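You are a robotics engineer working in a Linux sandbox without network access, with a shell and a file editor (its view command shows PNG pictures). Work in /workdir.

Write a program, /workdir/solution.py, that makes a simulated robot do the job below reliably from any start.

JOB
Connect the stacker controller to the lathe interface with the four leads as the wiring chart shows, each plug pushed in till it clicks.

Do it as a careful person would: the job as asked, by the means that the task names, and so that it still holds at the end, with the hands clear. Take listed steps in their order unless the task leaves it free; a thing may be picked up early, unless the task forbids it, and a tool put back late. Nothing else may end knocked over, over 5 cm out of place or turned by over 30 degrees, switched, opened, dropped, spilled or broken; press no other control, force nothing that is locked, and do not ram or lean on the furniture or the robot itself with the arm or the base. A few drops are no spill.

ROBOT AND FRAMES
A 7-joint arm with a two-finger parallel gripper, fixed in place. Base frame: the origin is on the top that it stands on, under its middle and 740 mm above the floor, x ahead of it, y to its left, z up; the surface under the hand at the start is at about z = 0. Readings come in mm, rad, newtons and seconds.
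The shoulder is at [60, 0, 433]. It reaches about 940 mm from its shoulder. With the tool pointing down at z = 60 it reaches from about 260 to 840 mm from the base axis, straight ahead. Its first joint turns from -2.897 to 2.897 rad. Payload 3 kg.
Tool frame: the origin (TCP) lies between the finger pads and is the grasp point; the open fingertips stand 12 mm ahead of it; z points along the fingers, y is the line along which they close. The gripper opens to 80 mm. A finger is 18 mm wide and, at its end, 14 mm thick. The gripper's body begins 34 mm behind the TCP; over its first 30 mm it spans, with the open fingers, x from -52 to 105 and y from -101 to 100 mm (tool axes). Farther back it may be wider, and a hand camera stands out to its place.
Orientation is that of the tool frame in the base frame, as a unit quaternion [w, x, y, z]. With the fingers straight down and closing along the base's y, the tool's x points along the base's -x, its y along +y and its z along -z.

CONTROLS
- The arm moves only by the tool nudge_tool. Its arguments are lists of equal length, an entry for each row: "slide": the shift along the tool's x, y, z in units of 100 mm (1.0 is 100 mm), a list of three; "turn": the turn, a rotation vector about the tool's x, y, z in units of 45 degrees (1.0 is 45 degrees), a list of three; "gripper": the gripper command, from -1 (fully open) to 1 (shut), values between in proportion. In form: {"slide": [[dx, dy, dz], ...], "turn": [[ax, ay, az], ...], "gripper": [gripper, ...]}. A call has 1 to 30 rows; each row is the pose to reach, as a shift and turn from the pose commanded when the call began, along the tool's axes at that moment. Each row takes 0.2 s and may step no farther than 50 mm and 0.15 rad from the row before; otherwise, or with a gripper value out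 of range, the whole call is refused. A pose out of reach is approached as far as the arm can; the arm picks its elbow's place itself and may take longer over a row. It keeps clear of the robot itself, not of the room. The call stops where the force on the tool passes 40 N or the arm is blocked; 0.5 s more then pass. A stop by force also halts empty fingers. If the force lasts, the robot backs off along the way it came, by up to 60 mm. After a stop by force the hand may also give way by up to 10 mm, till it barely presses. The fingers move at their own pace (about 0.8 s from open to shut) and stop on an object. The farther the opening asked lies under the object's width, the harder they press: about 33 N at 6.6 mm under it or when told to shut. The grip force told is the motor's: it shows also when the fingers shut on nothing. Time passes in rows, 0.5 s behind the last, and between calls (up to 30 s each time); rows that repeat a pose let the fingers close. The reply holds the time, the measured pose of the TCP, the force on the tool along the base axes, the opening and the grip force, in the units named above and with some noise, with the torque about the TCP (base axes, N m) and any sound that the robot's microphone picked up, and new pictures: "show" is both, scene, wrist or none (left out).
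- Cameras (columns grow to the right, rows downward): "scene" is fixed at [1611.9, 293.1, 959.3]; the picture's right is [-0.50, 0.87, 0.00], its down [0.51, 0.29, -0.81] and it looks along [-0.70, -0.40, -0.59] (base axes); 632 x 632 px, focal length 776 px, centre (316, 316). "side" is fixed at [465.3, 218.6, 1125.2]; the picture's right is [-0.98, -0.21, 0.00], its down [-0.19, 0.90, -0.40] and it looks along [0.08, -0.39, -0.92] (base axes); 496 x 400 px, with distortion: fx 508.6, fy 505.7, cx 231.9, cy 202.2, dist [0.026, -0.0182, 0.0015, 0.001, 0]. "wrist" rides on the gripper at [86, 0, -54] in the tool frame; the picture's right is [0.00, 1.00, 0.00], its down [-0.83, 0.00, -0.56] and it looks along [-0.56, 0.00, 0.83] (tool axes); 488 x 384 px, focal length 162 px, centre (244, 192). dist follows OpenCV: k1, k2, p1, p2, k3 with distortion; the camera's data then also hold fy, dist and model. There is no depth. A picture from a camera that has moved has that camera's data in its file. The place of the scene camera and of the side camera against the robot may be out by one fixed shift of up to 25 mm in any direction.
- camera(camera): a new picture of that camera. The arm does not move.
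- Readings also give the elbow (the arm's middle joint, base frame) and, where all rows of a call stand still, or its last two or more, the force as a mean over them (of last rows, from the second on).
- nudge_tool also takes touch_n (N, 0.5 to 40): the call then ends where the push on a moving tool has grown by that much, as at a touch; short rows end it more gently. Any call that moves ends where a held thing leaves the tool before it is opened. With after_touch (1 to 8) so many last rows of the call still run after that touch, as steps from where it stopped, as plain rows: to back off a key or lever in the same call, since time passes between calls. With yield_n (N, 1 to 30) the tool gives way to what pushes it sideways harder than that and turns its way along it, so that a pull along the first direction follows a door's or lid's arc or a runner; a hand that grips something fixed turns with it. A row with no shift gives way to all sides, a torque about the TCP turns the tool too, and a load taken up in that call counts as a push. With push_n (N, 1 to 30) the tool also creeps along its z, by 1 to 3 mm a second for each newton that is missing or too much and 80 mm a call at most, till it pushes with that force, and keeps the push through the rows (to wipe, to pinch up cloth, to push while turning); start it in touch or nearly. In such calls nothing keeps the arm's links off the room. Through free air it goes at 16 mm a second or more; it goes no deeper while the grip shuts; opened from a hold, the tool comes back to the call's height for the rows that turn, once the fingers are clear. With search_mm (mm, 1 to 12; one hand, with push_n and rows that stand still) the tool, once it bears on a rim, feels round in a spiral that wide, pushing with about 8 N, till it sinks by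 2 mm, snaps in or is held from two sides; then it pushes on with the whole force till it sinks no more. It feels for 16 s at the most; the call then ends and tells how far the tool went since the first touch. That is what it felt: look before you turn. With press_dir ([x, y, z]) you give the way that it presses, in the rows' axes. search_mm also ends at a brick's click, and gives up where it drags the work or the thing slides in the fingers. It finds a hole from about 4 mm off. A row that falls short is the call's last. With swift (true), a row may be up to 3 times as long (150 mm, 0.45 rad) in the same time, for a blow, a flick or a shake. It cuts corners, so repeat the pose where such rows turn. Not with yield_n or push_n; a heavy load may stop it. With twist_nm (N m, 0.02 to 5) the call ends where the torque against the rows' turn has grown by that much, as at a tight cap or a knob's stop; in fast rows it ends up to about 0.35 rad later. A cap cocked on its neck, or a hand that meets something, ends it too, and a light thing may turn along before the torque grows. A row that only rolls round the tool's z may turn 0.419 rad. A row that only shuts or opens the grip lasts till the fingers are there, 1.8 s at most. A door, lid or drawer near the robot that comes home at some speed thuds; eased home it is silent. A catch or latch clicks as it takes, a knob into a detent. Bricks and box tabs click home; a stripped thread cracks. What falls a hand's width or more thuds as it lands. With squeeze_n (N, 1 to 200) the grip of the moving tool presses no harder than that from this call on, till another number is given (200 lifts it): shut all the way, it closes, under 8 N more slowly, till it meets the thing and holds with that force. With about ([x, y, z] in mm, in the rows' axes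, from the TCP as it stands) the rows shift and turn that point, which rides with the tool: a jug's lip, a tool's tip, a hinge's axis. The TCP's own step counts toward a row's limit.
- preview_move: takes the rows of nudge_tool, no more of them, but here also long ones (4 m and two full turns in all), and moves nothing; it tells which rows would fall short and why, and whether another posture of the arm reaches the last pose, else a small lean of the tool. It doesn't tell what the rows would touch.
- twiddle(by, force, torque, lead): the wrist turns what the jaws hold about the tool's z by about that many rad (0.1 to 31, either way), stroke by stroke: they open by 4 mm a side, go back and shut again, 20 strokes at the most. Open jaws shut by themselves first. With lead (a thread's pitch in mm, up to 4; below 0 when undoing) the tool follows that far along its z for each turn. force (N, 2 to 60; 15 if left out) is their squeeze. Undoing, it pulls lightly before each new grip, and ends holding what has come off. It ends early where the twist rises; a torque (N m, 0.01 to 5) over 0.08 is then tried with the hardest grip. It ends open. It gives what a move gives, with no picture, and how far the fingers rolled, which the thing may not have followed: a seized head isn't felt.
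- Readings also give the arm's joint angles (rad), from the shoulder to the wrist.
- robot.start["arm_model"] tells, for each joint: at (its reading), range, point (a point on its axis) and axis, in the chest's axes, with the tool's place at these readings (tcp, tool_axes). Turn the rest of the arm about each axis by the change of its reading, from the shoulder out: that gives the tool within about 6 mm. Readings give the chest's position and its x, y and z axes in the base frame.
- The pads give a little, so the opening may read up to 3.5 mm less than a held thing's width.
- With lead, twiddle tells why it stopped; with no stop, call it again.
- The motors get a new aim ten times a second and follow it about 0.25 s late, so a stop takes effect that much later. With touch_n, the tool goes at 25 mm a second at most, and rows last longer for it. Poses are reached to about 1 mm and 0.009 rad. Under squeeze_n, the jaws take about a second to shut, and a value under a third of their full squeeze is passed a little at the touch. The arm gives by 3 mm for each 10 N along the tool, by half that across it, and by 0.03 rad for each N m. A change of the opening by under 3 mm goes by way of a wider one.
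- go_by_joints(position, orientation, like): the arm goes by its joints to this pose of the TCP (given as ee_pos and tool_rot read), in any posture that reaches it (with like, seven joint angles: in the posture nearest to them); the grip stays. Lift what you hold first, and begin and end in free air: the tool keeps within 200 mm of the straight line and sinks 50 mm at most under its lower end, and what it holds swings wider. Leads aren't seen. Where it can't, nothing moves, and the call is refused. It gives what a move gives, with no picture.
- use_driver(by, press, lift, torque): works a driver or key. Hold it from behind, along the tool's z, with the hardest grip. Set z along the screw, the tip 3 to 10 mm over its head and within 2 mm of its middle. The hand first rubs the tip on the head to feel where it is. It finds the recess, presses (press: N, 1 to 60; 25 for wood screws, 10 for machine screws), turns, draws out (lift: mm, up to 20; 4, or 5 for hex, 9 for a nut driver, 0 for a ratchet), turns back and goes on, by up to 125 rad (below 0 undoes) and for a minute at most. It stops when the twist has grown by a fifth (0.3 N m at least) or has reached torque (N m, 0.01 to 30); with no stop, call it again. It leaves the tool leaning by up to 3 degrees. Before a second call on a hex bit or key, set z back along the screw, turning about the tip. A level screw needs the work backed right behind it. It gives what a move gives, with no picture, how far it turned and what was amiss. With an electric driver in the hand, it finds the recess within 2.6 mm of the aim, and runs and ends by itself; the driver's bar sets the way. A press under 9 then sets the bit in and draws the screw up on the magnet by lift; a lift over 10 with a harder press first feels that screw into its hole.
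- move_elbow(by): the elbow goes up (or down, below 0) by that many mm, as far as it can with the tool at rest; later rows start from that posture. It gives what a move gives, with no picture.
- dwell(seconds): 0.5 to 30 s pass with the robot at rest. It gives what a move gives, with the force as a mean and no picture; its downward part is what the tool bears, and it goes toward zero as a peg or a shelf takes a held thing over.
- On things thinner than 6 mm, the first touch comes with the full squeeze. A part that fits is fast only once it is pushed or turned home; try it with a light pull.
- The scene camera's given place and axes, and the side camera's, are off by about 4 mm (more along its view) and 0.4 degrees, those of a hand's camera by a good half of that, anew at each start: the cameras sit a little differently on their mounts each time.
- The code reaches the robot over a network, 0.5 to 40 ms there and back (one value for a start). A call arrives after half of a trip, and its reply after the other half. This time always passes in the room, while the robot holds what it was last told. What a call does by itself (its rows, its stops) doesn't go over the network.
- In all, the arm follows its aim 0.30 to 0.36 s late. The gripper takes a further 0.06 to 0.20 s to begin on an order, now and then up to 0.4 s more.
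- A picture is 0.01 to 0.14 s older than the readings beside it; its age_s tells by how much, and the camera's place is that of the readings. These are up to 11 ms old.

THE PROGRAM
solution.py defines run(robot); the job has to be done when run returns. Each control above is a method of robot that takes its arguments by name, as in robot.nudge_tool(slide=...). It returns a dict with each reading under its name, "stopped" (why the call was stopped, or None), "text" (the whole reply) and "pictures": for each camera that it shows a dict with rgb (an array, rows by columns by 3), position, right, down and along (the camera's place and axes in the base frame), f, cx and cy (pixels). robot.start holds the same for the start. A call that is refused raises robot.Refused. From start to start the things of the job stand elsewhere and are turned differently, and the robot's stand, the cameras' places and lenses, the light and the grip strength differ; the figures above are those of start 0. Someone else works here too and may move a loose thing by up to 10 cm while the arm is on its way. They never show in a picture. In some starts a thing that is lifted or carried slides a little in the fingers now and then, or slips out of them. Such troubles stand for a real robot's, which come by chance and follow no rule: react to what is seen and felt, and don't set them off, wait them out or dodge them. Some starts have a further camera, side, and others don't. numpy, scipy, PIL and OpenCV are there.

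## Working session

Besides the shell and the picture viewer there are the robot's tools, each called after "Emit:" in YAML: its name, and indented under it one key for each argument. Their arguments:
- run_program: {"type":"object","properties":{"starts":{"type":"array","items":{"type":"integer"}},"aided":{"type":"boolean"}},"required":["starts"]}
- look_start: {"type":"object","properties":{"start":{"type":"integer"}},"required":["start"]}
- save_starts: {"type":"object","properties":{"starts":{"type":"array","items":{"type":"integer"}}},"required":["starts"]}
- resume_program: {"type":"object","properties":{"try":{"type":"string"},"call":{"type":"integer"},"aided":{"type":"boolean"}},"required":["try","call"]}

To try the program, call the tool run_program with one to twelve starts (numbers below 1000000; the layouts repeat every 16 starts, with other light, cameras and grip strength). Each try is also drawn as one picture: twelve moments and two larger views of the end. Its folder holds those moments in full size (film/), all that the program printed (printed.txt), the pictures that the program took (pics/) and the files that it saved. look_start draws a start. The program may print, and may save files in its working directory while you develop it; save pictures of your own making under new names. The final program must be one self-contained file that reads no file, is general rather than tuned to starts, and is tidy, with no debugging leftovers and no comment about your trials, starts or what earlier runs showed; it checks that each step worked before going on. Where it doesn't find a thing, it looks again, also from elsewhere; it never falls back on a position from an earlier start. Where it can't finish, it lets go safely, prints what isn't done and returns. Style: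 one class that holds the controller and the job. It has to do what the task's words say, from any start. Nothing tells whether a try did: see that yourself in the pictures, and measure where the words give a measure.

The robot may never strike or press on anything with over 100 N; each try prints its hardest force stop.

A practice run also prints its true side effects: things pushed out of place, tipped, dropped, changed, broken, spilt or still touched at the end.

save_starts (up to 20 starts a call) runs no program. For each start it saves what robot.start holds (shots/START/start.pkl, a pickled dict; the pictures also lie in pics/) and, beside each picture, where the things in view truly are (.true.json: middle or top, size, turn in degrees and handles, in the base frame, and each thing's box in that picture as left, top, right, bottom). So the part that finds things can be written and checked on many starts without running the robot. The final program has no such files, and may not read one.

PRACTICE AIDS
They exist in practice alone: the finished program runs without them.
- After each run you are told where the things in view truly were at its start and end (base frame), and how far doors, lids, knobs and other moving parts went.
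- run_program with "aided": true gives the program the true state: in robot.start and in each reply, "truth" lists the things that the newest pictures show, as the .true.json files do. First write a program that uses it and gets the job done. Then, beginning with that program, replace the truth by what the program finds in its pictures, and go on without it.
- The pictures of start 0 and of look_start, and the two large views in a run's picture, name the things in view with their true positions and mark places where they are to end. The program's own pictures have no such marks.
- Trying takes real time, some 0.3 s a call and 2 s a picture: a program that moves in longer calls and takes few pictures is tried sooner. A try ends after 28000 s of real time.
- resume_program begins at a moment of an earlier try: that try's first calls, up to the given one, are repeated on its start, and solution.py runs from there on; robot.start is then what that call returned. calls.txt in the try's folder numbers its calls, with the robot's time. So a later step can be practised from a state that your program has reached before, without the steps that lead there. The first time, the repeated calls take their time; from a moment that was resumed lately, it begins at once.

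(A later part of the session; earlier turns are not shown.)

```bash
cd /workdir; sed -n 1010,1360p solution.py
```

```text
        plan.cost += BLOCKING_COST * blocking if plan.port else 25 * sum(not old.port and old.begun for old in tried)
    return plans


# ---------------------------------------------------------------- the robot and its job

PUSH_STIFFNESS, SIDE_STIFFNESS = 2.1, 7.0
HOME_FORCE, SNAG_FORCE = 18.0, 5.0
SEATED_GAP, LOOSE_GAP, GAP_SPREAD = 2.2, 3.0, 0.9
TRAVEL_HEIGHTS = (95.0, 140.0, 200.0, 300.0)
MOST_STEPS = 45

# Where the hand looks for the boxes from: side of the leads (degrees), height, way out from the leads, lean (degrees).
BOX_LOOKS = [(0, 140, 90, 45), (0, 140, 10, 45), (0, 200, 50, 34), (180, 200, 50, 34), (0, 140, 170, 45),
             (180, 140, 90, 45)]


class Setback(Exception):
    """A step did not work out."""


class Wirer:
    def __init__(self, robot):
        self.robot = robot
        self.arm = arm_of(robot.start)
        self.mount = np.zeros(6)
        self.width = PLUG_JAWS
        self.boxes, self.chart, self.bench, self.ports = [], None, None, []
        self.held = self.taken_at = None
        self.clicked = self.tugged = False
        self.tried = {colour: [] for colour in COLOURS}
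        self.note(robot.start)

    # ------------------------------------------------------------ moving

    def note(self, reply):
        """Takes the measured pose over from a reply."""
        self.reply = reply
        self.clicked |= any(sound in str(reply.get('heard')) for sound in ('snap', 'click'))
        self.tugged |= 'pop' in str(reply.get('heard'))
        if 'left the tool' in str(reply.get('stopped')):
            self.held = self.taken_at = None
        self.axes = Rotation.from_quat(np.roll(reply['tool_rot'], -1)).as_matrix()
        self.joints, place = np.array(reply['joint angles']), np.array(reply['ee_pos'])
        self.pose = make_pose(place, place[2], bearing(self.axes[:, 1]) + np.pi / 2,
                              np.arctan2(self.axes[2, 0], -self.axes[2, 2]), np.arcsin(self.axes[2, 1]))

    def as_rows(self, poses):
        turns = Rotation.from_matrix(self.axes.T @ tool_axes(poses)).as_rotvec()
        return {'slide': ((poses[:, :3] - self.pose[:3]) @ self.axes / 100).tolist(),
                'turn': (turns / (np.pi / 4)).tolist(), 'gripper': [1 - self.width / 40] * len(poses)}

    def follow(self, rows, hold=0, **options):
        """Runs the rows. Returns whether a touch ended them, where one was asked for."""
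        rows = np.vstack([rows] + [rows[-1]] * hold)
        for part in np.array_split(rows, -(-len(rows) // 22)):
            self.note(self.robot.nudge_tool(**self.as_rows(part), **options))
            if self.reply['stopped'] and options:
                return True
            if self.reply['stopped'] or 'out of reach' in self.reply['text']:
                raise Setback(f"the arm fell short: {self.reply['stopped'] or 'out of reach'}")
        return False

    def move(self, goal, step=SLOW, hold=0, **options):
        return self.follow(line(self.pose, goal, step), hold, **options)

    def stay(self, rows=3, **options):
        still = [[0.0, 0.0, 0.0]] * rows
        self.note(self.robot.nudge_tool(slide=still, turn=still, gripper=[1 - self.width / 40] * rows, **options))
        if self.reply['stopped'] and not options:
            raise Setback(f"the hand was stopped: {self.reply['stopped']}")

    def settle(self, goal):
        """Goes the last bit to the goal and corrects what is left."""
        for _ in range(3):
            self.move(goal, hold=1)
            if np.linalg.norm(self.pose[:3] - goal[:3]) < 0.7:
                return

    def set_jaws(self, width):
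        self.width = width
        self.stay()
        return self.reply['opening']

    def things(self):
        """The boxes, the chart and the seated plugs as obstacles."""
        found = [upright_block(at_height(box.middle, 0), box.facing, BOX_DEPTH, BOX_WIDTH, BOX_HEIGHT)
                 for box in self.boxes]
        if self.chart:
            right, up = chart_axes(self.chart.facing)
            corner = self.chart.foot + 8 * level(self.chart.facing) - (CHART_WIDTH / 2 + 15) * right
            found.append(block(corner, [right, up, np.cross(up, right)], [CHART_WIDTH + 30, CHART_LENGTH + 15, 180]))
        return found + [plug_block(port) for port in self.ports if port.seated]

    def obstacles(self):
        return ROBOT_BLOCKS + self.things()

    def routes(self, start, goal, step):
        """Ways from start to goal, up, across and down, that are clear of everything."""
        obstacles = self.obstacles()
        needed = min(clearance(np.array([start, goal]), obstacles).min() - 2, 8)
        for height in TRAVEL_HEIGHTS:
            for bulge in (0, 70):
                across = line(raised(start, height), raised(goal, height), step, bulge)
                rows = np.vstack([line(start, raised(start, height), step / 2), across,
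                                  line(raised(goal, height), goal, step / 2)])
                if clearance(across, obstacles).min() > 15 and clearance(rows, obstacles).min() > needed:
                    yield rows

    def suits(self, rows):
        """Whether the arm can follow the rows from its present posture with room to spare."""
        now = ease_along(self.arm, self.joints, [self.pose], self.things())
        return ease_along(self.arm, self.joints, rows, self.things()) > np.clip(now - 0.02, 0, 0.07)

    def in_reach(self, rows):
        """Whether the arm can follow the rows at all, as the robot itself tells."""
        fewer = rows[np.linspace(0, len(rows) - 1, min(len(rows), 30)).round().astype(int)]
        return 'every row is in reach' in self.robot.preview_move(**self.as_rows(fewer))['text']

    def glide(self, goal, step=FAST, then=()):
        """Goes to the goal in rows if the arm's posture suits them and the rows that are to follow."""
        for rows in self.routes(self.pose, goal, step):
            if self.suits([*rows, *then]):
                self.follow(rows, hold=1)
                return True
        return False

    def way_up(self, height):
        """Rows that lift the hand to this height, if need be on a slant, or None."""
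        obstacles = self.obstacles()
        needed = min(clearance(self.pose, obstacles) - 2, 8)
        ways = [line(self.pose, raised(stepped(self.pose, step), height), FAST / 2) for step in fan((80, 160))]
        ways = [rows for rows in ways if clearance(rows, obstacles).min() > needed]
        return next(chain(filter(self.suits, ways), filter(self.in_reach, ways)), None)

    def swing(self, goal, then=()):
        """Goes over the goal by the joints, into a posture that suits the rows to follow, and down to it."""
        def clear_from(joints):
            path = [forward(self.arm, q) for q in np.linspace(joints, posture, 20)]
            return all(hand_clearance(at.place, at.axes, obstacles) > 25 and at.place[2] > height - 45 for at in path)

        obstacles = self.obstacles()
        for height, out in ((160, 0), (240, 0), (160, 90), (240, 90), (320, 120)):
            over = raised(stepped(goal, out * level(bearing(goal[:3] - SHOULDER))), height)
            descent = line(over, goal, FAST / 2)
            if reach_margin(over) < -10 or clearance(descent, obstacles).min() < 2:
                continue
            posture = best_posture(self.arm, np.array([over, *descent, *then]), self.things())
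            rise = None if posture is None else self.way_up(height)
            if rise is None or not clear_from(step_toward(self.arm, self.joints, rise[-1], 20)[0]):
                continue
            self.follow(rise)
            if clear_from(self.joints) and self.go_by_joints(over, posture):
                self.move(goal, FAST / 2, hold=1)
                return True
        return False

    def go_by_joints(self, goal, posture):
        """Returns False, and stays, where the robot refuses."""
        turn = np.roll(Rotation.from_matrix(tool_axes(goal)).as_quat(), 1).tolist()
        try:
            self.note(self.robot.go_by_joints(position=goal[:3].tolist(), orientation=turn, like=posture.tolist()))
        except self.robot.Refused:
            return False
        if self.reply['stopped']:
            raise Setback(f"the arm was stopped: {self.reply['stopped']}")
        return True

    def reach(self, goal, then=()):
        """Takes the empty hand to the goal. Returns False, and stays, where there is no clear way."""
        if reach_margin(goal, TIGHT_SPAN) < -10 or clearance(goal, self.obstacles()) < 2:
            return False
        return self.glide(goal, FAST, then) or self.swing(goal, then)

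    def travel(self, goals):
        """Takes the empty hand to the first of the goals that it can reach, if need be with no room to spare."""
        if any(self.reach(goal) for goal in goals):
            return
        ways = (rows for goal in goals if clearance(goal, self.obstacles()) > 8
                for rows in self.routes(self.pose, goal, FAST))
        rows = next(filter(self.in_reach, ways), None)
        if rows is None:
            raise Setback('no clear way to where the hand has to go')
        self.follow(rows, hold=1)

    def back_off(self):
        """Takes the empty hand out from the boxes, so that a loop that leans on the fingers lies down again."""
        bench = self.bench
        along = (self.pose[:3] - bench.middle) @ bench.along
        for out, aside in product((240, 190), (along / 2, 0, 100, -100)):
            goal = make_pose(bench.middle + aside * bench.along + out * bench.out, 110, *self.pose[3:5])
            if clearance(goal, self.obstacles()) > 15 and self.glide(goal):
                return

    # ------------------------------------------------------------ looking

    def look(self):
        return remounted(make_view(self.robot.camera(camera='wrist')['pictures']['wrist']), self.mount)

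    def look_down(self, point, z, heading, lean=34):
        """A picture of the table from over the point, or from as near there as the arm gets."""
        out = level(bearing(point - SHOULDER))
        span = (point - SHOULDER) @ out
        point = point + (np.clip(span, 370, 700) - span) * out
        self.travel([make_pose(point + d * out, z, heading, np.radians(lean))
                     for d in (0, 40, -40, 80, -80, 130, -130)])
        return self.look()

    def find_leads_area(self, scene):
        area = find_work_area(scene)
        for azimuth in np.radians([0, 60, 120, -60, -120]):
            if not area:
                area = find_work_area(self.look_down(SHOULDER + 450 * level(azimuth), 340, azimuth - np.pi / 2))
        if not area:
            raise Setback('the leads were not found')
        return area

    def find_boxes(self, area, facing):
        """Finds the boxes beside the leads and measures them. Returns a picture of each box's face."""
        for turn, z, out, lean in BOX_LOOKS:
            way = facing + np.radians(turn)
            try:
                views = [self.look_down(area.middle + along * area.along + out * level(way), z, way + np.pi, lean)
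                         for along in (-130, 180)]
                rows = find_row_pair(views, area.middle - 150 * level(way), way)
                if rows:
                    self.boxes = rows
                    return self.measure_boxes()
            except Setback as setback:
                print(f'Looking again: {setback}.')
        raise Setback('the boxes were not found')

    def look_over(self, box, aside):
        middle = box.middle + 40 * level(box.facing) + aside * box_across(box)
        self.travel([make_pose(middle + d * box_across(box), z, box.facing, 0)
                     for z in (130, 160) for d in (0, -40, 40)])
        return self.look()

    def look_before(self, box, aside):
        middle, out = box.middle + aside * box_across(box), level(box.facing)
        self.travel([make_pose(middle + d * out, z, box.facing + np.pi + np.radians(turn), np.radians(lean))
                     for d, z, lean in ((130, 62, 50), (130, 90, 42), (105, 100, 34)) for turn in (0, 25, -25)])
        return self.look()

    def measure_boxes(self):
        """Fits the boxes and the camera's mount to close pictures, and returns one of each box's face."""
        views = [self.look_over(box, 0) for box in self.boxes]
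        if not all(socket_rows([view], box.middle, box.facing, 250, 130) for view, box in zip(views, self.boxes)):
            raise Setback('the sockets are not where they seemed to be')
        for aside in (0, 30, -30):
            views += [self.look_over(box, aside) for box in self.boxes if aside]
            faces = [self.look_before(box, aside) for box in self.boxes[::-1]][::-1]
            views += faces
            fit = fit_boxes(views, self.boxes)
            if fit:
                self.mount, self.boxes = fit.mount, fit.boxes
                return [remounted(face, self.mount) for face in faces]
        raise Setback('the sockets could not be measured')

    def look_for_chart(self, turn):
        facing, middle = bearing(self.bench.out), self.bench.middle + 10 * turn * self.bench.along
        if self.chart:
            facing, middle = self.chart.facing, self.chart.foot + 80 * chart_axes(self.chart.facing)[0]
        sides = facing + np.radians([turn, turn + 20, turn + 40, turn - 30])
        self.travel([make_pose(middle + d * level(side), 170, side + np.pi, np.radians(lean))
                     for lean in (60, 50) for d in (170, 230, 300) for side in sides])
        return self.look()

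    def read_chart(self, scene, faces):
        """Lists the eight sockets with the colour that belongs in each."""
        labels = [socket_words(face, box) for face, box in zip(faces, self.boxes)]
        colours, likeness = np.zeros((4, 4)), np.zeros((2, 4, 4))
        sightings = [(scene, self.chart)] if self.chart else []
        for turn in (15, 45, -15):
            view = self.look_for_chart(turn)
            chart = find_chart(view, self.bench.middle, bearing(self.bench.out))
            if chart:
                self.chart = chart
                sightings.append((view, chart))
            for seen_in, seen in sightings:
                bars, words = chart_rows(seen_in, seen)
                colours += bars
                likeness += [[[word_likeness(word, label) for label in row] for word in words] for row in labels]
            sightings = []
            lathe = int(np.argmax([scores.max(axis=1).sum() for scores in likeness]))
            (tints, tint_lead), (names, name_lead) = best_pairing(colours), best_pairing(likeness[lathe])
            if tint_lead > 0.5 and name_lead > 0.25:
                break
        if min(tint_lead, name_lead) < 0.1:
            raise Setback('the wiring chart could not be read')
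        for row in range(4):
            for side, box, k in (('stacker', self.boxes[1 - lathe], row), ('lathe', self.boxes[lathe], names[row])):
                self.ports.append(Record(colour=list(COLOURS)[tints[row]], side=side, hole=sockets_of(box)[k],
                                         facing=box.facing, stage=None, seated=False, clicked=False, pressed=False))

    def survey(self):
        scene = make_view(self.robot.start['pictures']['scene'])
        area = self.find_leads_area(scene)
        side = np.cross(UP, area.along)
        self.chart = best_of(find_chart(scene, area.middle, bearing(way)) for way in (side, -side))
        front = level(self.chart.facing) if self.chart else scene.place - area.middle
        faces = self.find_boxes(area, bearing(side * np.sign(side @ front)))
        near, far = (at_height(box.middle, 0) for box in self.boxes)
        self.bench = Record(middle=(near + far) / 2, along=unit(far - near),
                            out=unit(level(self.boxes[0].facing) + level(self.boxes[1].facing)))
        self.read_chart(scene, faces)

    def colour_maps(self, view, grid):
        """Each lead's colour on a grid over the table, without what stands on it."""
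        shown = ~hidden(view.place, grid, self.things())
        return {colour: sample(view, image, grid) * shown for colour, image in colour_images(view.rgb).items()}

    def leads_in(self, views):
        """The leads that still have a free end, as these views show them."""
        bench, leads = self.bench, []
        grid = plane_grid(bench.middle + 220 * bench.out + PLUG_RADIUS * UP, bench.along,
                          np.cross(UP, bench.along), 1300, 680, MAP_STEP)
        maps = [self.colour_maps(view, grid) for view in views]
        tops = {colour: np.max([m[colour] for m in maps], axis=0) for colour in COLOURS}
        nearest = np.argmin([np.linalg.norm(grid - view.place, axis=2) for view in views], axis=0)
        steepest = {colour: np.choose(nearest, [m[colour] for m in maps]) for colour in COLOURS}
        plugged = {port.colour for port in self.ports if port.seated}
        shown = {colour: steepest[colour] if colour in plugged else tops[colour] for colour in COLOURS}
        for colour in COLOURS:
            ports, seated = ([port for port in self.ports if port.colour == colour and port.seated == state]
                             for state in (False, True))
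            if ports:
                plugs = distinct([plug for m in maps for plug in find_plugs(m[colour], grid)])
                others = set(COLOURS) - {colour}
                leads.append(Record(colour=colour, ports=ports, seated=seated, own=covered(tops, grid, {colour}, 0.25),
                                    others=covered(shown, grid, others), fixed=covered(shown, grid, others & plugged),
                                    ends=free_ends(tops[colour], grid, plugs, seated)))
        return leads

    def see_leads(self):
        """Looks the table over, and again from nearer where a plug does not show or lies among plugged leads."""
        bench, heading = self.bench, bearing(-self.bench.out)
        places = [bench.middle + along * bench.along + 310 * bench.out for along in (-170, 180)]
        places.sort(key=lambda place: np.linalg.norm(place - self.pose[:3]))
        views = [self.look_down(place, 215, heading, 28) for place in places]
        leads = self.leads_in(views)
        unclear = [end.rear for lead in sorted(leads, key=lambda lead: not lead.seated) for end in lead.ends
                   if not end.seen or finger_gap(lead.fixed, plug_grasp(end, LEANS[0]), PLUG_JAWS) < 5]
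        unclear += [bench.middle + 400 * bench.out for lead in leads if not lead.ends]
        for point in unclear[:2]:
            with suppress(Setback):
                views.append(self.look_down(point + 60 * bench.out, 160, heading, 28))
        return self.leads_in(views) if unclear else leads

    # ------------------------------------------------------------ handling a lead
```

```bash
cd /workdir; sed -n 1360,1660p solution.py
```

```text
    def aim(self, plan):
        """Looks from just over the planned grasp. Returns the corrected grasp, and the plug if it is one."""
        colour, spot, view, plug = plan.lead.colour, plan.spot, self.look(), None
        right = level(spot.heading - np.pi / 2)
        grid = plane_grid(at_height(spot.point, spot.radius), right, level(spot.heading), 140, 140, MAP_STEP)
        tops = self.colour_maps(view, grid)
        if plan.port:
            near = [p for p in distinct(find_plugs(tops[colour], grid))
                    if np.linalg.norm(p.rear - plan.plug.rear) < 25 and p.axis @ plan.plug.axis > 0.8]
            plug = near and fit_plug(view, colour, near[0], (5, 5, 0.2))
            if not plug:
                raise Setback(f'the {colour} plug is not where it was seen')
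            grasp = plug_grasp(plug, plan.grasp[4])
        else:
            profile = tops[colour][32:39, 25:46].mean(axis=0)
            if profile.max() < 0.25:
                raise Setback(f'the {colour} lead is not where it was seen')
            middle = np.median(np.flatnonzero(profile > profile.max() / 2))
            grasp = stepped(plan.grasp, MAP_STEP * (middle - len(profile) // 2) * right)
        gap = finger_gap(covered(tops, grid, set(COLOURS) - {colour}), grasp, plan.jaws)
        if clearance(grasp, self.obstacles()) < 1 or (gap < -1.5 and not plan.crowded):
            raise Setback(f'there is no room for the fingers at the {colour} lead')
        if plan.jaws == PLUG_JAWS:
            grasp[2] += 2 * CABLE_RADIUS if gap < 0 else 0.8
        return grasp, plug

    def take(self, plan):
        """Lowers the fingers to the table and, unless they are to sweep the lead along, shuts them on it."""
        grasp, plug = self.aim(plan)
        self.width = plan.jaws
        self.settle(shifted(grasp, up=17))
        touched = self.move(grasp, step=1.5, hold=1, touch_n=3)
        if touched and self.pose[2] > plan.grasp[2] + (5.6 if plan.jaws == PLUG_JAWS else 2):
            raise Setback('the fingers landed on something')
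        if touched or self.pose[2] < grasp[2] - 0.4:
            self.move(shifted(self.pose, up=0.8), hold=1)
        least, most = (0.8, 5.5) if plan.spot.link else (10, 15)
        if plan.jaws and not least < self.set_jaws(0) < most:
            raise Setback(f'the fingers did not get hold of the {plan.lead.colour} lead')
        self.taken_at = self.pose
        if plug:
            self.note_held(plug)

    def note_held(self, plug):
        """Notes where a plug sits in the fingers, which centre it as they shut."""
        rear, axis = (plug.rear - self.pose[:3]) @ self.axes, plug.axis @ self.axes
        self.held = Record(rear=rear * [1, 0, 1], axis=unit(axis * [1, 0, 1]))

    def carry(self, rows):
        """Takes the held lead along the rows. Where it catches on something, the hand goes back."""
        way = np.vstack([self.pose, rows])
        if not self.follow(rows, hold=1, touch_n=SNAG_FORCE):
            return
        if self.taken_at is None:
            raise Setback('the lead slipped out of the fingers')
        self.tugged = True
        done = np.linalg.norm((way - self.pose) * np.repeat([1, 100], 3), axis=1).argmin()
        self.follow(through(self.pose, way[:max(done, 1)][::-1][:3], CARRY))
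        raise Setback('the lead caught on something')

    def held_plug(self):
        if not self.held:
            raise Setback('the plug slipped out of the fingers')
        return Record(rear=self.pose[:3] + self.axes @ self.held.rear, axis=self.axes @ self.held.axis)

    def measure_held(self, colour):
        """Sees whether the plug has shifted in the fingers."""
        view = self.look()
        plug = fit_plug(view, colour, self.held_plug(), (6, 0.05, 0.002))
        if not plug:
            raise Setback(f'the {colour} plug does not sit right in the fingers')
        sight = view.place - plug.rear - COLOUR_END * plug.axis
        self.held = Record(rear=(plug.rear - self.pose[:3]) @ self.axes, axis=plug.axis @ self.axes,
                           sight=sight @ self.axes * [1, 0, 1] / (sight @ plug.axis))

    def let_go(self):
        """Lays down what the hand holds where it is, and draws the open fingers back so that no loop stays on them."""
        if self.taken_at is not None:
            with suppress(Setback):
                self.move(np.r_[self.pose[:2], self.taken_at[2] + 1, self.pose[3:]], step=4, touch_n=3)
        self.held = self.taken_at = None
        if not self.width:
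            self.set_jaws(min(self.reply['opening'] + 9, 80))
        if self.pose[2] < TRAVEL_HEIGHTS[0]:
            back = stepped(self.pose, -50 * self.axes[:, 2])
            self.move(back if clearance(back, self.obstacles()) > 3 else shifted(self.pose, up=40))
        self.width = PLUG_JAWS

    def depth_in(self, port):
        plug = self.held_plug()
        return (port.hole - plug.rear - PLUG_LENGTH * plug.axis) @ level(port.facing)

    def push(self, way, **options):
        """Moves on by this much along the held plug, giving way to a load from the side."""
        axis = self.held_plug().axis
        aside = (self.force() + self.push_force() * axis) / SIDE_STIFFNESS
        self.move(stepped(self.pose, way * axis + aside), step=2, hold=2, **options)

    def force(self):
        return np.array(self.reply.get('mean force', self.reply['ft_force']))

    def push_force(self):
        return -self.force() @ self.held_plug().axis

    def enter(self, port):
        """Brings the plug's nose into the socket, feeling for the hole where it meets the rim.
        A plug that meets the box early sits nearer to the camera, along its line of sight, than it seemed."""
        for rise in (0, 0, 6, -6):
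            self.settle(pose_for_plug(self.held, port, -10, rise))
            self.push(15, touch_n=10)
            if self.depth_in(port) < -1.5:
                self.held.rear -= self.depth_in(port) * self.held.sight
            elif self.depth_in(port) < 2:
                self.stay(push_n=9, search_mm=5, press_dir=self.held.axis.tolist())
            if self.depth_in(port) > 2:
                return
            self.push(-12)
        raise Setback(f'the {port.colour} plug did not enter its socket')

    def push_home(self, port):
        """Pushes the plug in till it clicks, harder if it doesn't at first, and eases off."""
        for force in (HOME_FORCE, 1.5 * HOME_FORCE):
            if not self.clicked:
                self.push(NOSE_LENGTH - self.depth_in(port) + (force - self.push_force()) / PUSH_STIFFNESS)
        self.push(1 - self.push_force() / PUSH_STIFFNESS)
        port.clicked |= self.clicked

    def leave_plug(self):
        self.held = self.taken_at = None
        self.set_jaws(PLUG_JAWS)
        self.move(shifted(self.pose, ahead=-8, up=40))
        self.back_off()

    def plug_in(self, port):
        """Puts the held plug into its socket. One that stays in there without a click is looked at next."""
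        self.measure_held(port.colour)
        if clearance(pose_for_plug(self.held, port, NOSE_LENGTH), self.obstacles()) < 2:
            raise Setback(f'the hand has no room to push the {port.colour} plug home')
        self.clicked = port.clicked = False
        self.enter(port)
        try:
            self.push_home(port)
        finally:
            port.seated = port.clicked or not self.held or self.depth_in(port) > NOSE_LENGTH / 2
            self.tugged |= not port.clicked
        if not port.seated:
            raise Setback(f'the {port.colour} plug jammed in its socket')
        self.leave_plug()

    def grip_in_socket(self, port, gap):
        grasp = socket_grasp(port, gap)
        self.settle(shifted(grasp, up=20))
        if self.move(grasp, step=4, hold=1, touch_n=4) or not 10 < self.set_jaws(0) < 15:
            raise Setback(f'the fingers did not get hold of the {port.colour} plug in its socket')
        self.note_held(seated_plug(port, gap))

    def unplug(self, port):
        """Pulls the plug straight out. Should it have to be laid down, that is to be in the open."""
        self.grip_in_socket(port, 0)
        self.tugged = True
        self.push(-2 * NOSE_LENGTH)
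        port.seated = False
        self.taken_at = table_grasp(self.bench.middle + 260 * self.bench.out, *self.pose[3:5])

    def carry_out(self, plan):
        if plan.plug:
            self.take(plan)
        else:
            self.unplug(plan.port)
        self.carry(through(self.pose, plan.stops, CARRY))
        if plan.port:
            plan.port.stage = plan.stops[-1]
            self.plug_in(plan.port)
        else:
            self.let_go()

    def press_again(self, port, gap):
        """Takes hold of a plug that stands this far out of its socket and pushes it home."""
        grasp = socket_grasp(port, gap)
        above = shifted(grasp, ahead=-8, up=40)
        if not self.reach(above, then=through(above, [grasp, shifted(grasp, ahead=gap + NOSE_LENGTH)], SLOW)):
            raise Setback(f'the hand cannot get to the {port.colour} plug in its socket')
        self.clicked = False
        self.grip_in_socket(port, gap)
        port.pressed = True
        self.push_home(port)
        self.leave_plug()

    def recover(self):
        """Puts back what the hand still holds and rises."""
        if self.reply['opening'] < 0.8:
            self.held = self.taken_at = None
        with suppress(Setback):
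            if self.taken_at is not None and np.linalg.norm(self.pose[:2] - self.taken_at[:2]) > 10:
                if self.held and any(self.depth_in(port) > -25 for port in self.ports):
                    self.move(shifted(self.pose, ahead=-25), step=4)
                ways = self.routes(self.pose, shifted(self.taken_at, up=25), CARRY)
                for rows in islice(filter(self.suits, ways), 1):
                    self.carry(rows)
        with suppress(Setback):
            self.let_go()

    # ------------------------------------------------------------ the job

    def gaps_at(self, box):
        """The box's ports that should hold a plug, each with how far it stands out, or None where none shows."""
        out = level(box.facing)
        ports = [port for port in self.ports if port.seated and np.linalg.norm(port.hole - box.middle) < BOX_WIDTH / 2]
        gaps = [None] * len(ports)
        for aside, z in ((0, 135), (45, 150), (-45, 150)):
            if None in gaps:
                view = self.look_down(box.middle + 110 * out + aside * box_across(box), z, box.facing + np.pi, 30)
                gaps = [gap_at(view, port) if gap is None else gap for port, gap in zip(ports, gaps)]
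                self.back_off()
        return ports, gaps

    def check_seats(self):
        """Looks at the plugs that were pushed home and sees to loose ones. Returns whether all were in order."""
        in_order = True
        for box in self.boxes:
            ports, gaps = self.gaps_at(box)
            measured = [gap for gap in gaps if gap is not None]
            most = min(SEATED_GAP, np.median(measured) + GAP_SPREAD) if measured else SEATED_GAP
            for port, gap in zip(ports, gaps):
                if gap is None:
                    port.seated = in_order = False
                elif gap > LOOSE_GAP or (not port.pressed and (gap > most or not port.clicked)):
                    self.press_again(port, gap)
                    in_order = False
        self.tugged = not in_order
        return in_order

    def rise_clear(self):
        """Lifts the hand higher than a plugged lead can stand, feeling for one that hangs on it."""
        rows = self.way_up(TRAVEL_HEIGHTS[-1])
        if rows is not None and self.follow(rows, touch_n=3):
            self.tugged = True
            self.back_off()
            raise Setback('a lead hung on the hand')

    def step(self):
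        """Looks at the leads and carries out the best plan that the arm can follow."""
        for port in self.ports:
            port.pressed = False
        obstacles = self.obstacles()
        plans = [plan for lead in self.see_leads()
                 for plan in plan_for(lead, self.ports, self.tried[lead.colour], self.bench, obstacles)]
        for plan in sorted(plans, key=lambda plan: plan.cost):
            tried, above = self.tried[plan.lead.colour], shifted(plan.grasp, up=40)
            home = [shifted(plan.stops[-1], ahead=STAGE_GAP + 2 * NOSE_LENGTH)] if plan.port else []
            plan.begun = self.reach(above, then=through(above, [plan.grasp, *plan.stops, *home], FAST))
            tried.append(plan)
            if plan.begun:
                self.carry_out(plan)
                if plan.port and plan.plug:
                    tried.clear()
                return
        raise Setback('none of the free plugs can be got hold of')

    def work(self):
        """Does the job. Returns whether every plug was seen to be home at the end."""
        self.survey()
        for _ in range(MOST_STEPS):
            try:
                if not (self.tugged or all(port.seated for port in self.ports)):
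                    self.step()
                elif self.check_seats() and all(port.seated for port in self.ports):
                    self.rise_clear()
                    return True
            except (Setback, self.robot.Refused) as setback:
                print(f'Trying again: {setback}.')
                self.recover()
        return False

    def give_up(self):
        """Lets go of anything still held, lifts the hand clear and tells what is left to do."""
        if not self.ports:
            print('Not done: no lead is connected.')
            return
        with suppress(Setback, self.robot.Refused):
            self.let_go()
            self.back_off()
            self.rise_clear()
        missing = [f'the {port.colour} lead at the {port.side}' for port in self.ports if not port.seated]
        print(f"Not done: {', '.join(missing) or 'the last check that every plug is home and the hand is free'}.")

    def run(self):
        try:
            if self.work():
                print('All four leads are connected as the chart shows.')
                return
        except Exception as trouble:
            print(f'Stopped: {trouble}.')
        self.give_up()


def run(robot):
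    Wirer(robot).run()
```

```bash
cd /workdir; python3 - <<'E'
import ast,re,collections
s=open('solution.py').read()
t=ast.parse(s)
names=[]
for n in t.body:
    if isinstance(n,(ast.FunctionDef,ast.ClassDef)): names.append(n.name)
    if isinstance(n,ast.ClassDef): names+= [m.name for m in n.body if isinstance(m,ast.FunctionDef)]
    if isinstance(n,ast.Assign):
        for x in ast.walk(n.targets[0]):
            if isinstance(x,ast.Name): names.append(x.id)
    if isinstance(n,(ast.Import,ast.ImportFrom)): names+=[a.asname or a.name for a in n.names]
print([n for n in names if len(re.findall(r'\b'+n+r'\b',s))<2])
print('open(' in s, 'truth' in s, 'pickle' in s)
E
md5sum solution.py; cp solution.py tmp/final_057.py
```

```text
['__init__']
False False False
a669f64c5082dc2b4a7eca2615426050  solution.py
```

Emit:
run_program:
  starts: [146,147,148,149,150,151,152,153,154,155,156,157]

```text
start 146: the program ran to its end; ended at 762 s after 265 calls; force stops 0; side effects: none; picture: runs/057_start146/film.png
truly, at the start (base frame, mm): yellow lead middle [401.0, -244.0, 3.0]; yellow plug middle [686.0, -233.0, 7.0], turned -86.0 degrees; yellow plug middle [117.0, -255.0, 7.0], turned -86.0 degrees; blue lead middle [361.0, -168.0, 3.0]; blue plug middle [644.0, -153.0, 7.0], turned -78.0 degrees; blue plug middle [78.0, -165.0, 7.0], turned -89.0 degrees; red lead middle [342.0, -344.0, 3.0]; red plug middle [626.0, -356.0, 7.0], turned -92.0 degrees; red plug middle [57.0, -331.0, 7.0], turned -91.0 degrees; green lead middle [385.0, -205.0, 7.0]; green plug middle [650.0, -114.0, 7.0], turned 116.0 degrees; green plug middle [108.0, -212.0, 7.0], turned -104.0 degrees
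truly, at the end (base frame, mm): yellow lead middle [393.0, -258.0, 20.0]; yellow plug middle [560.0, -385.0, 50.0], turned -18.0 degrees; yellow plug middle [240.0, -385.0, 50.0], turned 116.0 degrees; blue lead middle [332.0, -270.0, 24.0]; blue plug middle [510.0, -385.0, 50.0], turned -155.0 degrees; blue plug middle [140.0, -384.0, 50.0], turned 179.0 degrees; red lead middle [373.0, -238.0, 26.0]; red plug middle [459.0, -384.0, 50.0], turned 85.0 degrees; red plug middle [290.0, -385.0, 50.0], turned 87.0 degrees; green lead middle [344.0, -267.0, 31.0]; green plug middle [410.0, -384.0, 49.0], turned 0.0 degrees; green plug middle [190.0, -385.0, 50.0], turned -1.0 degrees
Trying again: the lead slipped out of the fingers.
All four leads are connected as the chart shows.

start 147: the program ran to its end; ended at 807 s after 297 calls; force stops 0; side effects: none; picture: runs/057_start147/film.png
truly, at the start (base frame, mm): yellow lead middle [455.0, -315.0, 3.0]; yellow plug middle [739.0, -304.0, 7.0], turned -87.0 degrees; yellow plug middle [171.0, -326.0, 7.0], turned -86.0 degrees; blue lead middle [515.0, -64.0, 3.0]; blue plug middle [799.0, -54.0, 7.0], turned -87.0 degrees; blue plug middle [230.0, -74.0, 7.0], turned -87.0 degrees; red lead middle [322.0, -304.0, 3.0]; red plug middle [606.0, -292.0, 7.0], turned -87.0 degrees; red plug middle [37.0, -316.0, 7.0], turned -86.0 degrees; green lead middle [449.0, -153.0, 3.0]; green plug middle [732.0, -122.0, 7.0], turned -82.0 degrees; green plug middle [166.0, -185.0, 7.0], turned -83.0 degrees
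truly, at the end (base frame, mm): yellow lead middle [449.0, -206.0, 21.0]; yellow plug middle [610.0, -335.0, 50.0], turned 174.0 degrees; yellow plug middle [290.0, -335.0, 50.0], turned 39.0 degrees; blue lead middle [381.0, -217.0, 28.0]; blue plug middle [560.0, -335.0, 50.0], turned -10.0 degrees; blue plug middle [190.0, -335.0, 50.0], turned 130.0 degrees; red lead middle [393.0, -204.0, 24.0]; red plug middle [510.0, -335.0, 49.0], turned -104.0 degrees; red plug middle [340.0, -335.0, 50.0], turned 34.0 degrees; green lead middle [365.0, -194.0, 27.0]; green plug middle [460.0, -335.0, 50.0], turned -174.0 degrees; green plug middle [240.0, -335.0, 50.0], turned -180.0 degrees
Trying again: the lead caught on something.
All four leads are connected as the chart shows.

start 148: the program ran to its end; ended at 979 s after 364 calls; force stops 0; side effects: none; picture: runs/057_start148/film.png
truly, at the start (base frame, mm): yellow lead middle [434.0, -309.0, 4.0]; yellow plug middle [712.0, -327.0, 7.0], turned -83.0 degrees; yellow plug middle [155.0, -275.0, 7.0], turned -88.0 degrees; blue lead middle [405.0, -129.0, 3.0]; blue plug middle [689.0, -108.0, 7.0], turned -85.0 degrees; blue plug middle [122.0, -150.0, 7.0], turned -85.0 degrees; red lead middle [408.0, -286.0, 3.0]; red plug middle [683.0, -246.0, 7.0], turned -92.0 degrees; red plug middle [135.0, -332.0, 7.0], turned -94.0 degrees; green lead middle [283.0, -181.0, 3.0]; green plug middle [562.0, -127.0, 7.0], turned -66.0 degrees; green plug middle [4.0, -236.0, 7.0], turned -78.0 degrees
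truly, at the end (base frame, mm): yellow lead middle [404.0, -256.0, 22.0]; yellow plug middle [560.0, -384.0, 50.0], turned -23.0 degrees; yellow plug middle [240.0, -384.0, 49.0], turned 92.0 degrees; blue lead middle [327.0, -266.0, 28.0]; blue plug middle [510.0, -384.0, 50.0], turned -158.0 degrees; blue plug middle [140.0, -384.0, 50.0], turned 0.0 degrees; red lead middle [340.0, -255.0, 25.0]; red plug middle [460.0, -384.0, 50.0], turned -7.0 degrees; red plug middle [290.0, -384.0, 50.0], turned 104.0 degrees; green lead middle [299.0, -241.0, 28.0]; green plug middle [410.0, -384.0, 50.0], turned 0.0 degrees; green plug middle [190.0, -383.0, 48.0], turned -2.0 degrees
Trying again: the lead slipped out of the fingers.
Trying again: the lead slipped out of the fingers.
Trying again: the lead slipped out of the fingers.
Trying again: the fingers did not get hold of the green lead.
Trying again: the fingers did not get hold of the green lead.
All four leads are connected as the chart shows.

start 149: the program ran to its end; ended at 584 s after 211 calls; force stops 0; side effects: none; picture: runs/057_start149/film.png
truly, at the start (base frame, mm): yellow lead middle [350.0, -206.0, 3.0]; yellow plug middle [634.0, -190.0, 7.0], turned -86.0 degrees; yellow plug middle [66.0, -221.0, 7.0], turned -85.0 degrees; blue lead middle [572.0, -9.0, 3.0]; blue plug middle [855.0, 20.0, 7.0], turned -83.0 degrees; blue plug middle [289.0, -39.0, 7.0], turned -83.0 degrees; red lead middle [552.0, -238.0, 3.0]; red plug middle [836.0, -234.0, 7.0], turned -88.0 degrees; red plug middle [267.0, -242.0, 7.0], turned -88.0 degrees; green lead middle [554.0, -109.0, 3.0]; green plug middle [837.0, -82.0, 7.0], turned -83.0 degrees; green plug middle [270.0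, -137.0, 7.0], turned -83.0 degrees
truly, at the end (base frame, mm): yellow lead middle [500.0, -157.0, 21.0]; yellow plug middle [660.0, -285.0, 50.0], turned -170.0 degrees; yellow plug middle [340.0, -285.0, 50.0], turned 83.0 degrees; blue lead middle [425.0, -167.0, 31.0]; blue plug middle [610.0, -285.0, 50.0], turned -166.0 degrees; blue plug middle [240.0, -285.0, 50.0], turned 18.0 degrees; red lead middle [475.0, -140.0, 21.0]; red plug middle [560.0, -285.0, 50.0], turned -69.0 degrees; red plug middle [390.0, -285.0, 50.0], turned 133.0 degrees; green lead middle [396.0, -146.0, 22.0]; green plug middle [510.0, -285.0, 50.0], turned -91.0 degrees; green plug middle [290.0, -285.0, 50.0], turned 145.0 degrees
All four leads are connected as the chart shows.

start 150: the program ran to its end; ended at 734 s after 247 calls; force stops 0; side effects: none; picture: runs/057_start150/film.png
truly, at the start (base frame, mm): yellow lead middle [569.0, -137.0, 3.0]; yellow plug middle [842.0, -193.0, 7.0], turned -95.0 degrees; yellow plug middle [294.0, -98.0, 7.0], turned -84.0 degrees; blue lead middle [458.0, 39.0, 3.0]; blue plug middle [743.0, 42.0, 7.0], turned -89.0 degrees; blue plug middle [174.0, 37.0, 7.0], turned -89.0 degrees; red lead middle [415.0, -152.0, 4.0]; red plug middle [698.0, -123.0, 7.0], turned -93.0 degrees; red plug middle [132.0, -171.0, 7.0], turned -82.0 degrees; green lead middle [472.0, -49.0, 3.0]; green plug middle [756.0, -55.0, 7.0], turned -90.0 degrees; green plug middle [187.0, -44.0, 7.0], turned -90.0 degrees
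truly, at the end (base frame, mm): yellow lead middle [504.0, -109.0, 22.0]; yellow plug middle [660.0, -234.0, 50.0], turned -76.0 degrees; yellow plug middle [340.0, -234.0, 50.0], turned 180.0 degrees; blue lead middle [427.0, -118.0, 25.0]; blue plug middle [610.0, -234.0, 50.0], turned -155.0 degrees; blue plug middle [240.0, -234.0, 50.0], turned 4.0 degrees; red lead middle [487.0, -89.0, 25.0]; red plug middle [560.0, -235.0, 50.0], turned -170.0 degrees; red plug middle [390.0, -234.0, 50.0], turned -180.0 degrees; green lead middle [400.0, -95.0, 23.0]; green plug middle [510.0, -234.0, 50.0], turned -3.0 degrees; green plug middle [290.0, -234.0, 50.0], turned 160.0 degrees
Trying again: the fingers did not get hold of the red lead.
Trying again: the fingers landed on something.
All four leads are connected as the chart shows.

start 151: the program ran to its end; ended at 819 s after 277 calls; force stops 0; side effects: none; picture: runs/057_start151/film.png
truly, at the start (base frame, mm): yellow lead middle [444.0, -225.0, 3.0]; yellow plug middle [729.0, -221.0, 7.0], turned -88.0 degrees; yellow plug middle [160.0, -228.0, 7.0], turned -88.0 degrees; blue lead middle [525.0, 11.0, 3.0]; blue plug middle [805.0, -37.0, 7.0], turned -99.0 degrees; blue plug middle [244.0, 59.0, 7.0], turned -99.0 degrees; red lead middle [508.0, -106.0, 3.0]; red plug middle [792.0, -120.0, 7.0], turned -92.0 degrees; red plug middle [224.0, -91.0, 7.0], turned -92.0 degrees; green lead middle [336.0, -144.0, 3.0]; green plug middle [621.0, -133.0, 7.0], turned -86.0 degrees
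truly, at the end (base frame, mm): yellow lead middle [459.0, -108.0, 21.0]; yellow plug middle [610.0, -235.0, 50.0], turned -91.0 degrees; yellow plug middle [290.0, -234.0, 50.0], turned -160.0 degrees; blue lead middle [378.0, -115.0, 30.0]; blue plug middle [559.0, -234.0, 51.0], turned 70.0 degrees; blue plug middle [190.0, -235.0, 50.0], turned 4.0 degrees; red lead middle [390.0, -103.0, 27.0]; red plug middle [510.0, -234.0, 50.0], turned 92.0 degrees; red plug middle [340.0, -235.0, 50.0], turned 12.0 degrees; green lead middle [294.0, -143.0, 34.0]; green plug middle [460.0, -235.0, 50.0], turned 180.0 degrees; green plug middle [240.0, -234.0, 51.0], turned -178.0 degrees
Trying again: the yellow lead is not where it was seen.
Trying again: the fingers did not get hold of the green lead.
All four leads are connected as the chart shows.

start 152: the program ran to its end; ended at 2083 s after 851 calls; force stops 0; side effects: none; picture: runs/057_start152/film.png
truly, at the start (base frame, mm): yellow lead middle [472.0, -287.0, 3.0]; yellow plug middle [756.0, -301.0, 7.0], turned -93.0 degrees; yellow plug middle [189.0, -290.0, 7.0], turned -89.0 degrees; blue lead middle [472.0, -58.0, 3.0]; blue plug middle [752.0, -113.0, 7.0], turned -100.0 degrees; blue plug middle [193.0, -4.0, 7.0], turned -100.0 degrees; red lead middle [327.0, -278.0, 5.0]; red plug middle [552.0, -131.0, 7.0], turned -42.0 degrees; red plug middle [52.0, -314.0, 7.0], turned -88.0 degrees; green lead middle [318.0, -225.0, 3.0]; green plug middle [602.0, -241.0, 7.0], turned -92.0 degrees; green plug middle [34.0, -211.0, 7.0], turned -92.0 degrees
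truly, at the end (base frame, mm): yellow lead middle [446.0, -207.0, 19.0]; yellow plug middle [610.0, -335.0, 50.0], turned -84.0 degrees; yellow plug middle [290.0, -334.0, 49.0], turned 86.0 degrees; blue lead middle [388.0, -224.0, 23.0]; blue plug middle [560.0, -335.0, 50.0], turned 167.0 degrees; blue plug middle [190.0, -335.0, 50.0], turned -173.0 degrees; red lead middle [467.0, -226.0, 38.0]; red plug middle [510.0, -335.0, 50.0], turned 180.0 degrees; red plug middle [340.0, -335.0, 50.0], turned 82.0 degrees; green lead middle [178.0, -312.0, 5.0]; green plug middle [459.0, -273.0, 7.0], turned 119.0 degrees; green plug middle [-102.0, -298.0, 7.0], turned 78.0 degrees
Trying again: the fingers landed on something.
Trying again: the fingers landed on something.
Trying again: the green plug is not where it was seen.
Trying again: the green plug is not where it was seen.
Trying again: the green plug is not where it was seen.
Trying again: the green plug is not where it was seen.
Trying again: the green plug is not where it was seen.
Trying again: the fingers did not get hold of the green lead.
Trying again: the green plug is not where it was seen.
Trying again: the fingers did not get hold of the green lead.
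Trying again: the green plug is not where it was seen.
Trying again: the fingers did not get hold of the green lead.
Trying again: the green plug is not where it was seen.
Trying again: the green plug is not where it was seen.
Trying again: the green plug is not where it was seen.
Trying again: the green plug is not where it was seen.
Trying again: the fingers did not get hold of the green lead.
Trying again: the green plug is not where it was seen.
Trying again: the green plug is not where it was seen.
Trying again: the green plug is not where it was seen.
Trying again: the green plug is not where it was seen.
Trying again: the green plug is not where it was seen.
Not done: the green lead at the stacker, the green lead at the lathe.

start 153: the program ran to its end; ended at 616 s after 239 calls; force stops 0; side effects: none; picture: runs/057_start153/film.png
truly, at the start (base frame, mm): yellow lead middle [470.0, -247.0, 4.0]; yellow plug middle [749.0, -295.0, 7.0], turned -91.0 degrees; yellow plug middle [191.0, -207.0, 7.0], turned -88.0 degrees; blue lead middle [492.0, -106.0, 3.0]; blue plug middle [776.0, -95.0, 7.0], turned -87.0 degrees; blue plug middle [207.0, -116.0, 7.0], turned -87.0 degrees; red lead middle [500.0, -201.0, 4.0]; red plug middle [782.0, -183.0, 7.0], turned -81.0 degrees; red plug middle [233.0, -152.0, 7.0], turned 179.0 degrees; green lead middle [371.0, -249.0, 5.0]; green plug middle [643.0, -176.0, 8.0], turned -155.0 degrees; green plug middle [89.0, -260.0, 7.0], turned -94.0 degrees
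truly, at the end (base frame, mm): yellow lead middle [452.0, -219.0, 23.0]; yellow plug middle [610.0, -335.0, 50.0], turned -159.0 degrees; yellow plug middle [290.0, -335.0, 50.0], turned 77.0 degrees; blue lead middle [377.0, -220.0, 23.0]; blue plug middle [560.0, -335.0, 50.0], turned 139.0 degrees; blue plug middle [190.0, -334.0, 50.0], turned -106.0 degrees; red lead middle [468.0, -207.0, 24.0]; red plug middle [510.0, -335.0, 50.0], turned 142.0 degrees; red plug middle [340.0, -335.0, 50.0], turned 37.0 degrees; green lead middle [340.0, -216.0, 20.0]; green plug middle [460.0, -335.0, 50.0], turned 6.0 degrees; green plug middle [240.0, -335.0, 50.0], turned 23.0 degrees
All four leads are connected as the chart shows.

start 154: the program ran to its end; ended at 587 s after 213 calls; force stops 0; side effects: none; picture: runs/057_start154/film.png
truly, at the start (base frame, mm): yellow lead middle [362.0, -455.0, 3.0]; yellow plug middle [554.0, -665.0, 7.0], turned -137.0 degrees; yellow plug middle [170.0, -244.0, 7.0], turned -136.0 degrees; blue lead middle [473.0, -378.0, 5.0]; blue plug middle [644.0, -597.0, 7.0], turned 58.0 degrees; blue plug middle [313.0, -149.0, 7.0], turned -130.0 degrees; red lead middle [255.0, -435.0, 3.0]; red plug middle [450.0, -642.0, 7.0], turned -136.0 degrees; red plug middle [61.0, -227.0, 7.0], turned -136.0 degrees; green lead middle [425.0, -331.0, 3.0]; green plug middle [655.0, -499.0, 7.0], turned -122.0 degrees; green plug middle [197.0, -161.0, 7.0], turned -125.0 degrees
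truly, at the end (base frame, mm): yellow lead middle [346.0, -426.0, 21.0]; yellow plug middle [372.0, -632.0, 50.0], turned -29.0 degrees; yellow plug middle [145.0, -406.0, 49.0], turned 63.0 degrees; blue lead middle [287.0, -384.0, 29.0]; blue plug middle [336.0, -597.0, 50.0], turned -45.0 degrees; blue plug middle [75.0, -335.0, 49.0], turned -44.0 degrees; red lead middle [351.0, -407.0, 21.0]; red plug middle [301.0, -561.0, 49.0], turned -112.0 degrees; red plug middle [181.0, -441.0, 50.0], turned -114.0 degrees; green lead middle [288.0, -352.0, 25.0]; green plug middle [265.0, -526.0, 50.0], turned 22.0 degrees; green plug middle [110.0, -371.0, 50.0], turned 125.0 degrees
All four leads are connected as the chart shows.

start 155: the program ran to its end; ended at 626 s after 215 calls; force stops 0; side effects: none; picture: runs/057_start155/film.png
truly, at the start (base frame, mm): yellow lead middle [566.0, -119.0, 3.0]; yellow plug middle [846.0, -73.0, 7.0], turned -82.0 degrees; yellow plug middle [283.0, -156.0, 7.0], turned -80.0 degrees; blue lead middle [606.0, -35.0, 5.0]; blue plug middle [885.0, -28.0, 7.0], turned 101.0 degrees; blue plug middle [347.0, 56.0, 7.0], turned -127.0 degrees; red lead middle [506.0, -96.0, 4.0]; red plug middle [788.0, -122.0, 7.0], turned -94.0 degrees; red plug middle [224.0, -71.0, 7.0], turned -96.0 degrees; green lead middle [573.0, 30.0, 3.0]; green plug middle [854.0, 81.0, 7.0], turned -76.0 degrees; green plug middle [295.0, -31.0, 7.0], turned -78.0 degrees
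truly, at the end (base frame, mm): yellow lead middle [583.0, -62.0, 22.0]; yellow plug middle [760.0, -185.0, 50.0], turned -50.0 degrees; yellow plug middle [440.0, -184.0, 49.0], turned 94.0 degrees; blue lead middle [534.0, -71.0, 24.0]; blue plug middle [709.0, -184.0, 51.0], turned 78.0 degrees; blue plug middle [340.0, -185.0, 50.0], turned 174.0 degrees; red lead middle [580.0, -40.0, 30.0]; red plug middle [660.0, -185.0, 50.0], turned -14.0 degrees; red plug middle [490.0, -185.0, 50.0], turned 52.0 degrees; green lead middle [496.0, -45.0, 22.0]; green plug middle [609.0, -185.0, 50.0], turned -17.0 degrees; green plug middle [390.0, -185.0, 50.0], turned 30.0 degrees
All four leads are connected as the chart shows.

start 156: the program ran to its end; ended at 750 s after 237 calls; force stops 0; side effects: none; picture: runs/057_start156/film.png
truly, at the start (base frame, mm): yellow lead middle [509.0, -228.0, 4.0]; yellow plug middle [792.0, -219.0, 7.0], turned -85.0 degrees; yellow plug middle [226.0, -228.0, 7.0], turned -91.0 degrees; blue lead middle [399.0, -163.0, 6.0]; blue plug middle [680.0, -116.0, 7.0], turned -85.0 degrees; blue plug middle [117.0, -195.0, 7.0], turned 89.0 degrees; red lead middle [583.0, -224.0, 3.0]; red plug middle [856.0, -157.0, 7.0], turned -78.0 degrees; red plug middle [309.0, -279.0, 7.0], turned -87.0 degrees; green lead middle [419.0, -179.0, 3.0]; green plug middle [700.0, -167.0, 7.0], turned -78.0 degrees; green plug middle [139.0, -158.0, 7.0], turned -90.0 degrees
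truly, at the end (base frame, mm): yellow lead middle [498.0, -207.0, 20.0]; yellow plug middle [660.0, -335.0, 50.0], turned -121.0 degrees; yellow plug middle [340.0, -335.0, 50.0], turned 169.0 degrees; blue lead middle [428.0, -218.0, 27.0]; blue plug middle [610.0, -335.0, 50.0], turned -180.0 degrees; blue plug middle [241.0, -334.0, 51.0], turned 176.0 degrees; red lead middle [435.0, -201.0, 27.0]; red plug middle [560.0, -335.0, 50.0], turned -20.0 degrees; red plug middle [390.0, -335.0, 50.0], turned 54.0 degrees; green lead middle [355.0, -236.0, 24.0]; green plug middle [510.0, -335.0, 50.0], turned -47.0 degrees; green plug middle [290.0, -335.0, 50.0], turned -180.0 degrees
All four leads are connected as the chart shows.

start 157: the program ran to its end; ended at 615 s after 217 calls; force stops 0; side effects: none; picture: runs/057_start157/film.png
truly, at the start (base frame, mm): yellow lead middle [367.0, -250.0, 3.0]; yellow plug middle [648.0, -206.0, 7.0], turned -80.0 degrees; yellow plug middle [85.0, -293.0, 7.0], turned -80.0 degrees; blue lead middle [552.0, -188.0, 3.0]; blue plug middle [832.0, -149.0, 7.0], turned -84.0 degrees; blue plug middle [274.0, -236.0, 7.0], turned -84.0 degrees; red lead middle [534.0, -283.0, 3.0]; red plug middle [815.0, -244.0, 7.0], turned -81.0 degrees; red plug middle [252.0, -322.0, 7.0], turned -81.0 degrees; green lead middle [520.0, -184.0, 4.0]; green plug middle [804.0, -200.0, 7.0], turned -91.0 degrees; green plug middle [238.0, -173.0, 7.0], turned -89.0 degrees
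truly, at the end (base frame, mm): yellow lead middle [497.0, -207.0, 23.0]; yellow plug middle [660.0, -335.0, 50.0], turned -165.0 degrees; yellow plug middle [340.0, -335.0, 50.0], turned 72.0 degrees; blue lead middle [429.0, -217.0, 32.0]; blue plug middle [610.0, -335.0, 50.0], turned -163.0 degrees; blue plug middle [240.0, -335.0, 50.0], turned -145.0 degrees; red lead middle [444.0, -200.0, 22.0]; red plug middle [560.0, -335.0, 50.0], turned -20.0 degrees; red plug middle [390.0, -335.0, 50.0], turned 179.0 degrees; green lead middle [399.0, -196.0, 22.0]; green plug middle [510.0, -335.0, 50.0], turned -172.0 degrees; green plug middle [290.0, -335.0, 50.0], turned 150.0 degrees
All four leads are connected as the chart shows.
```

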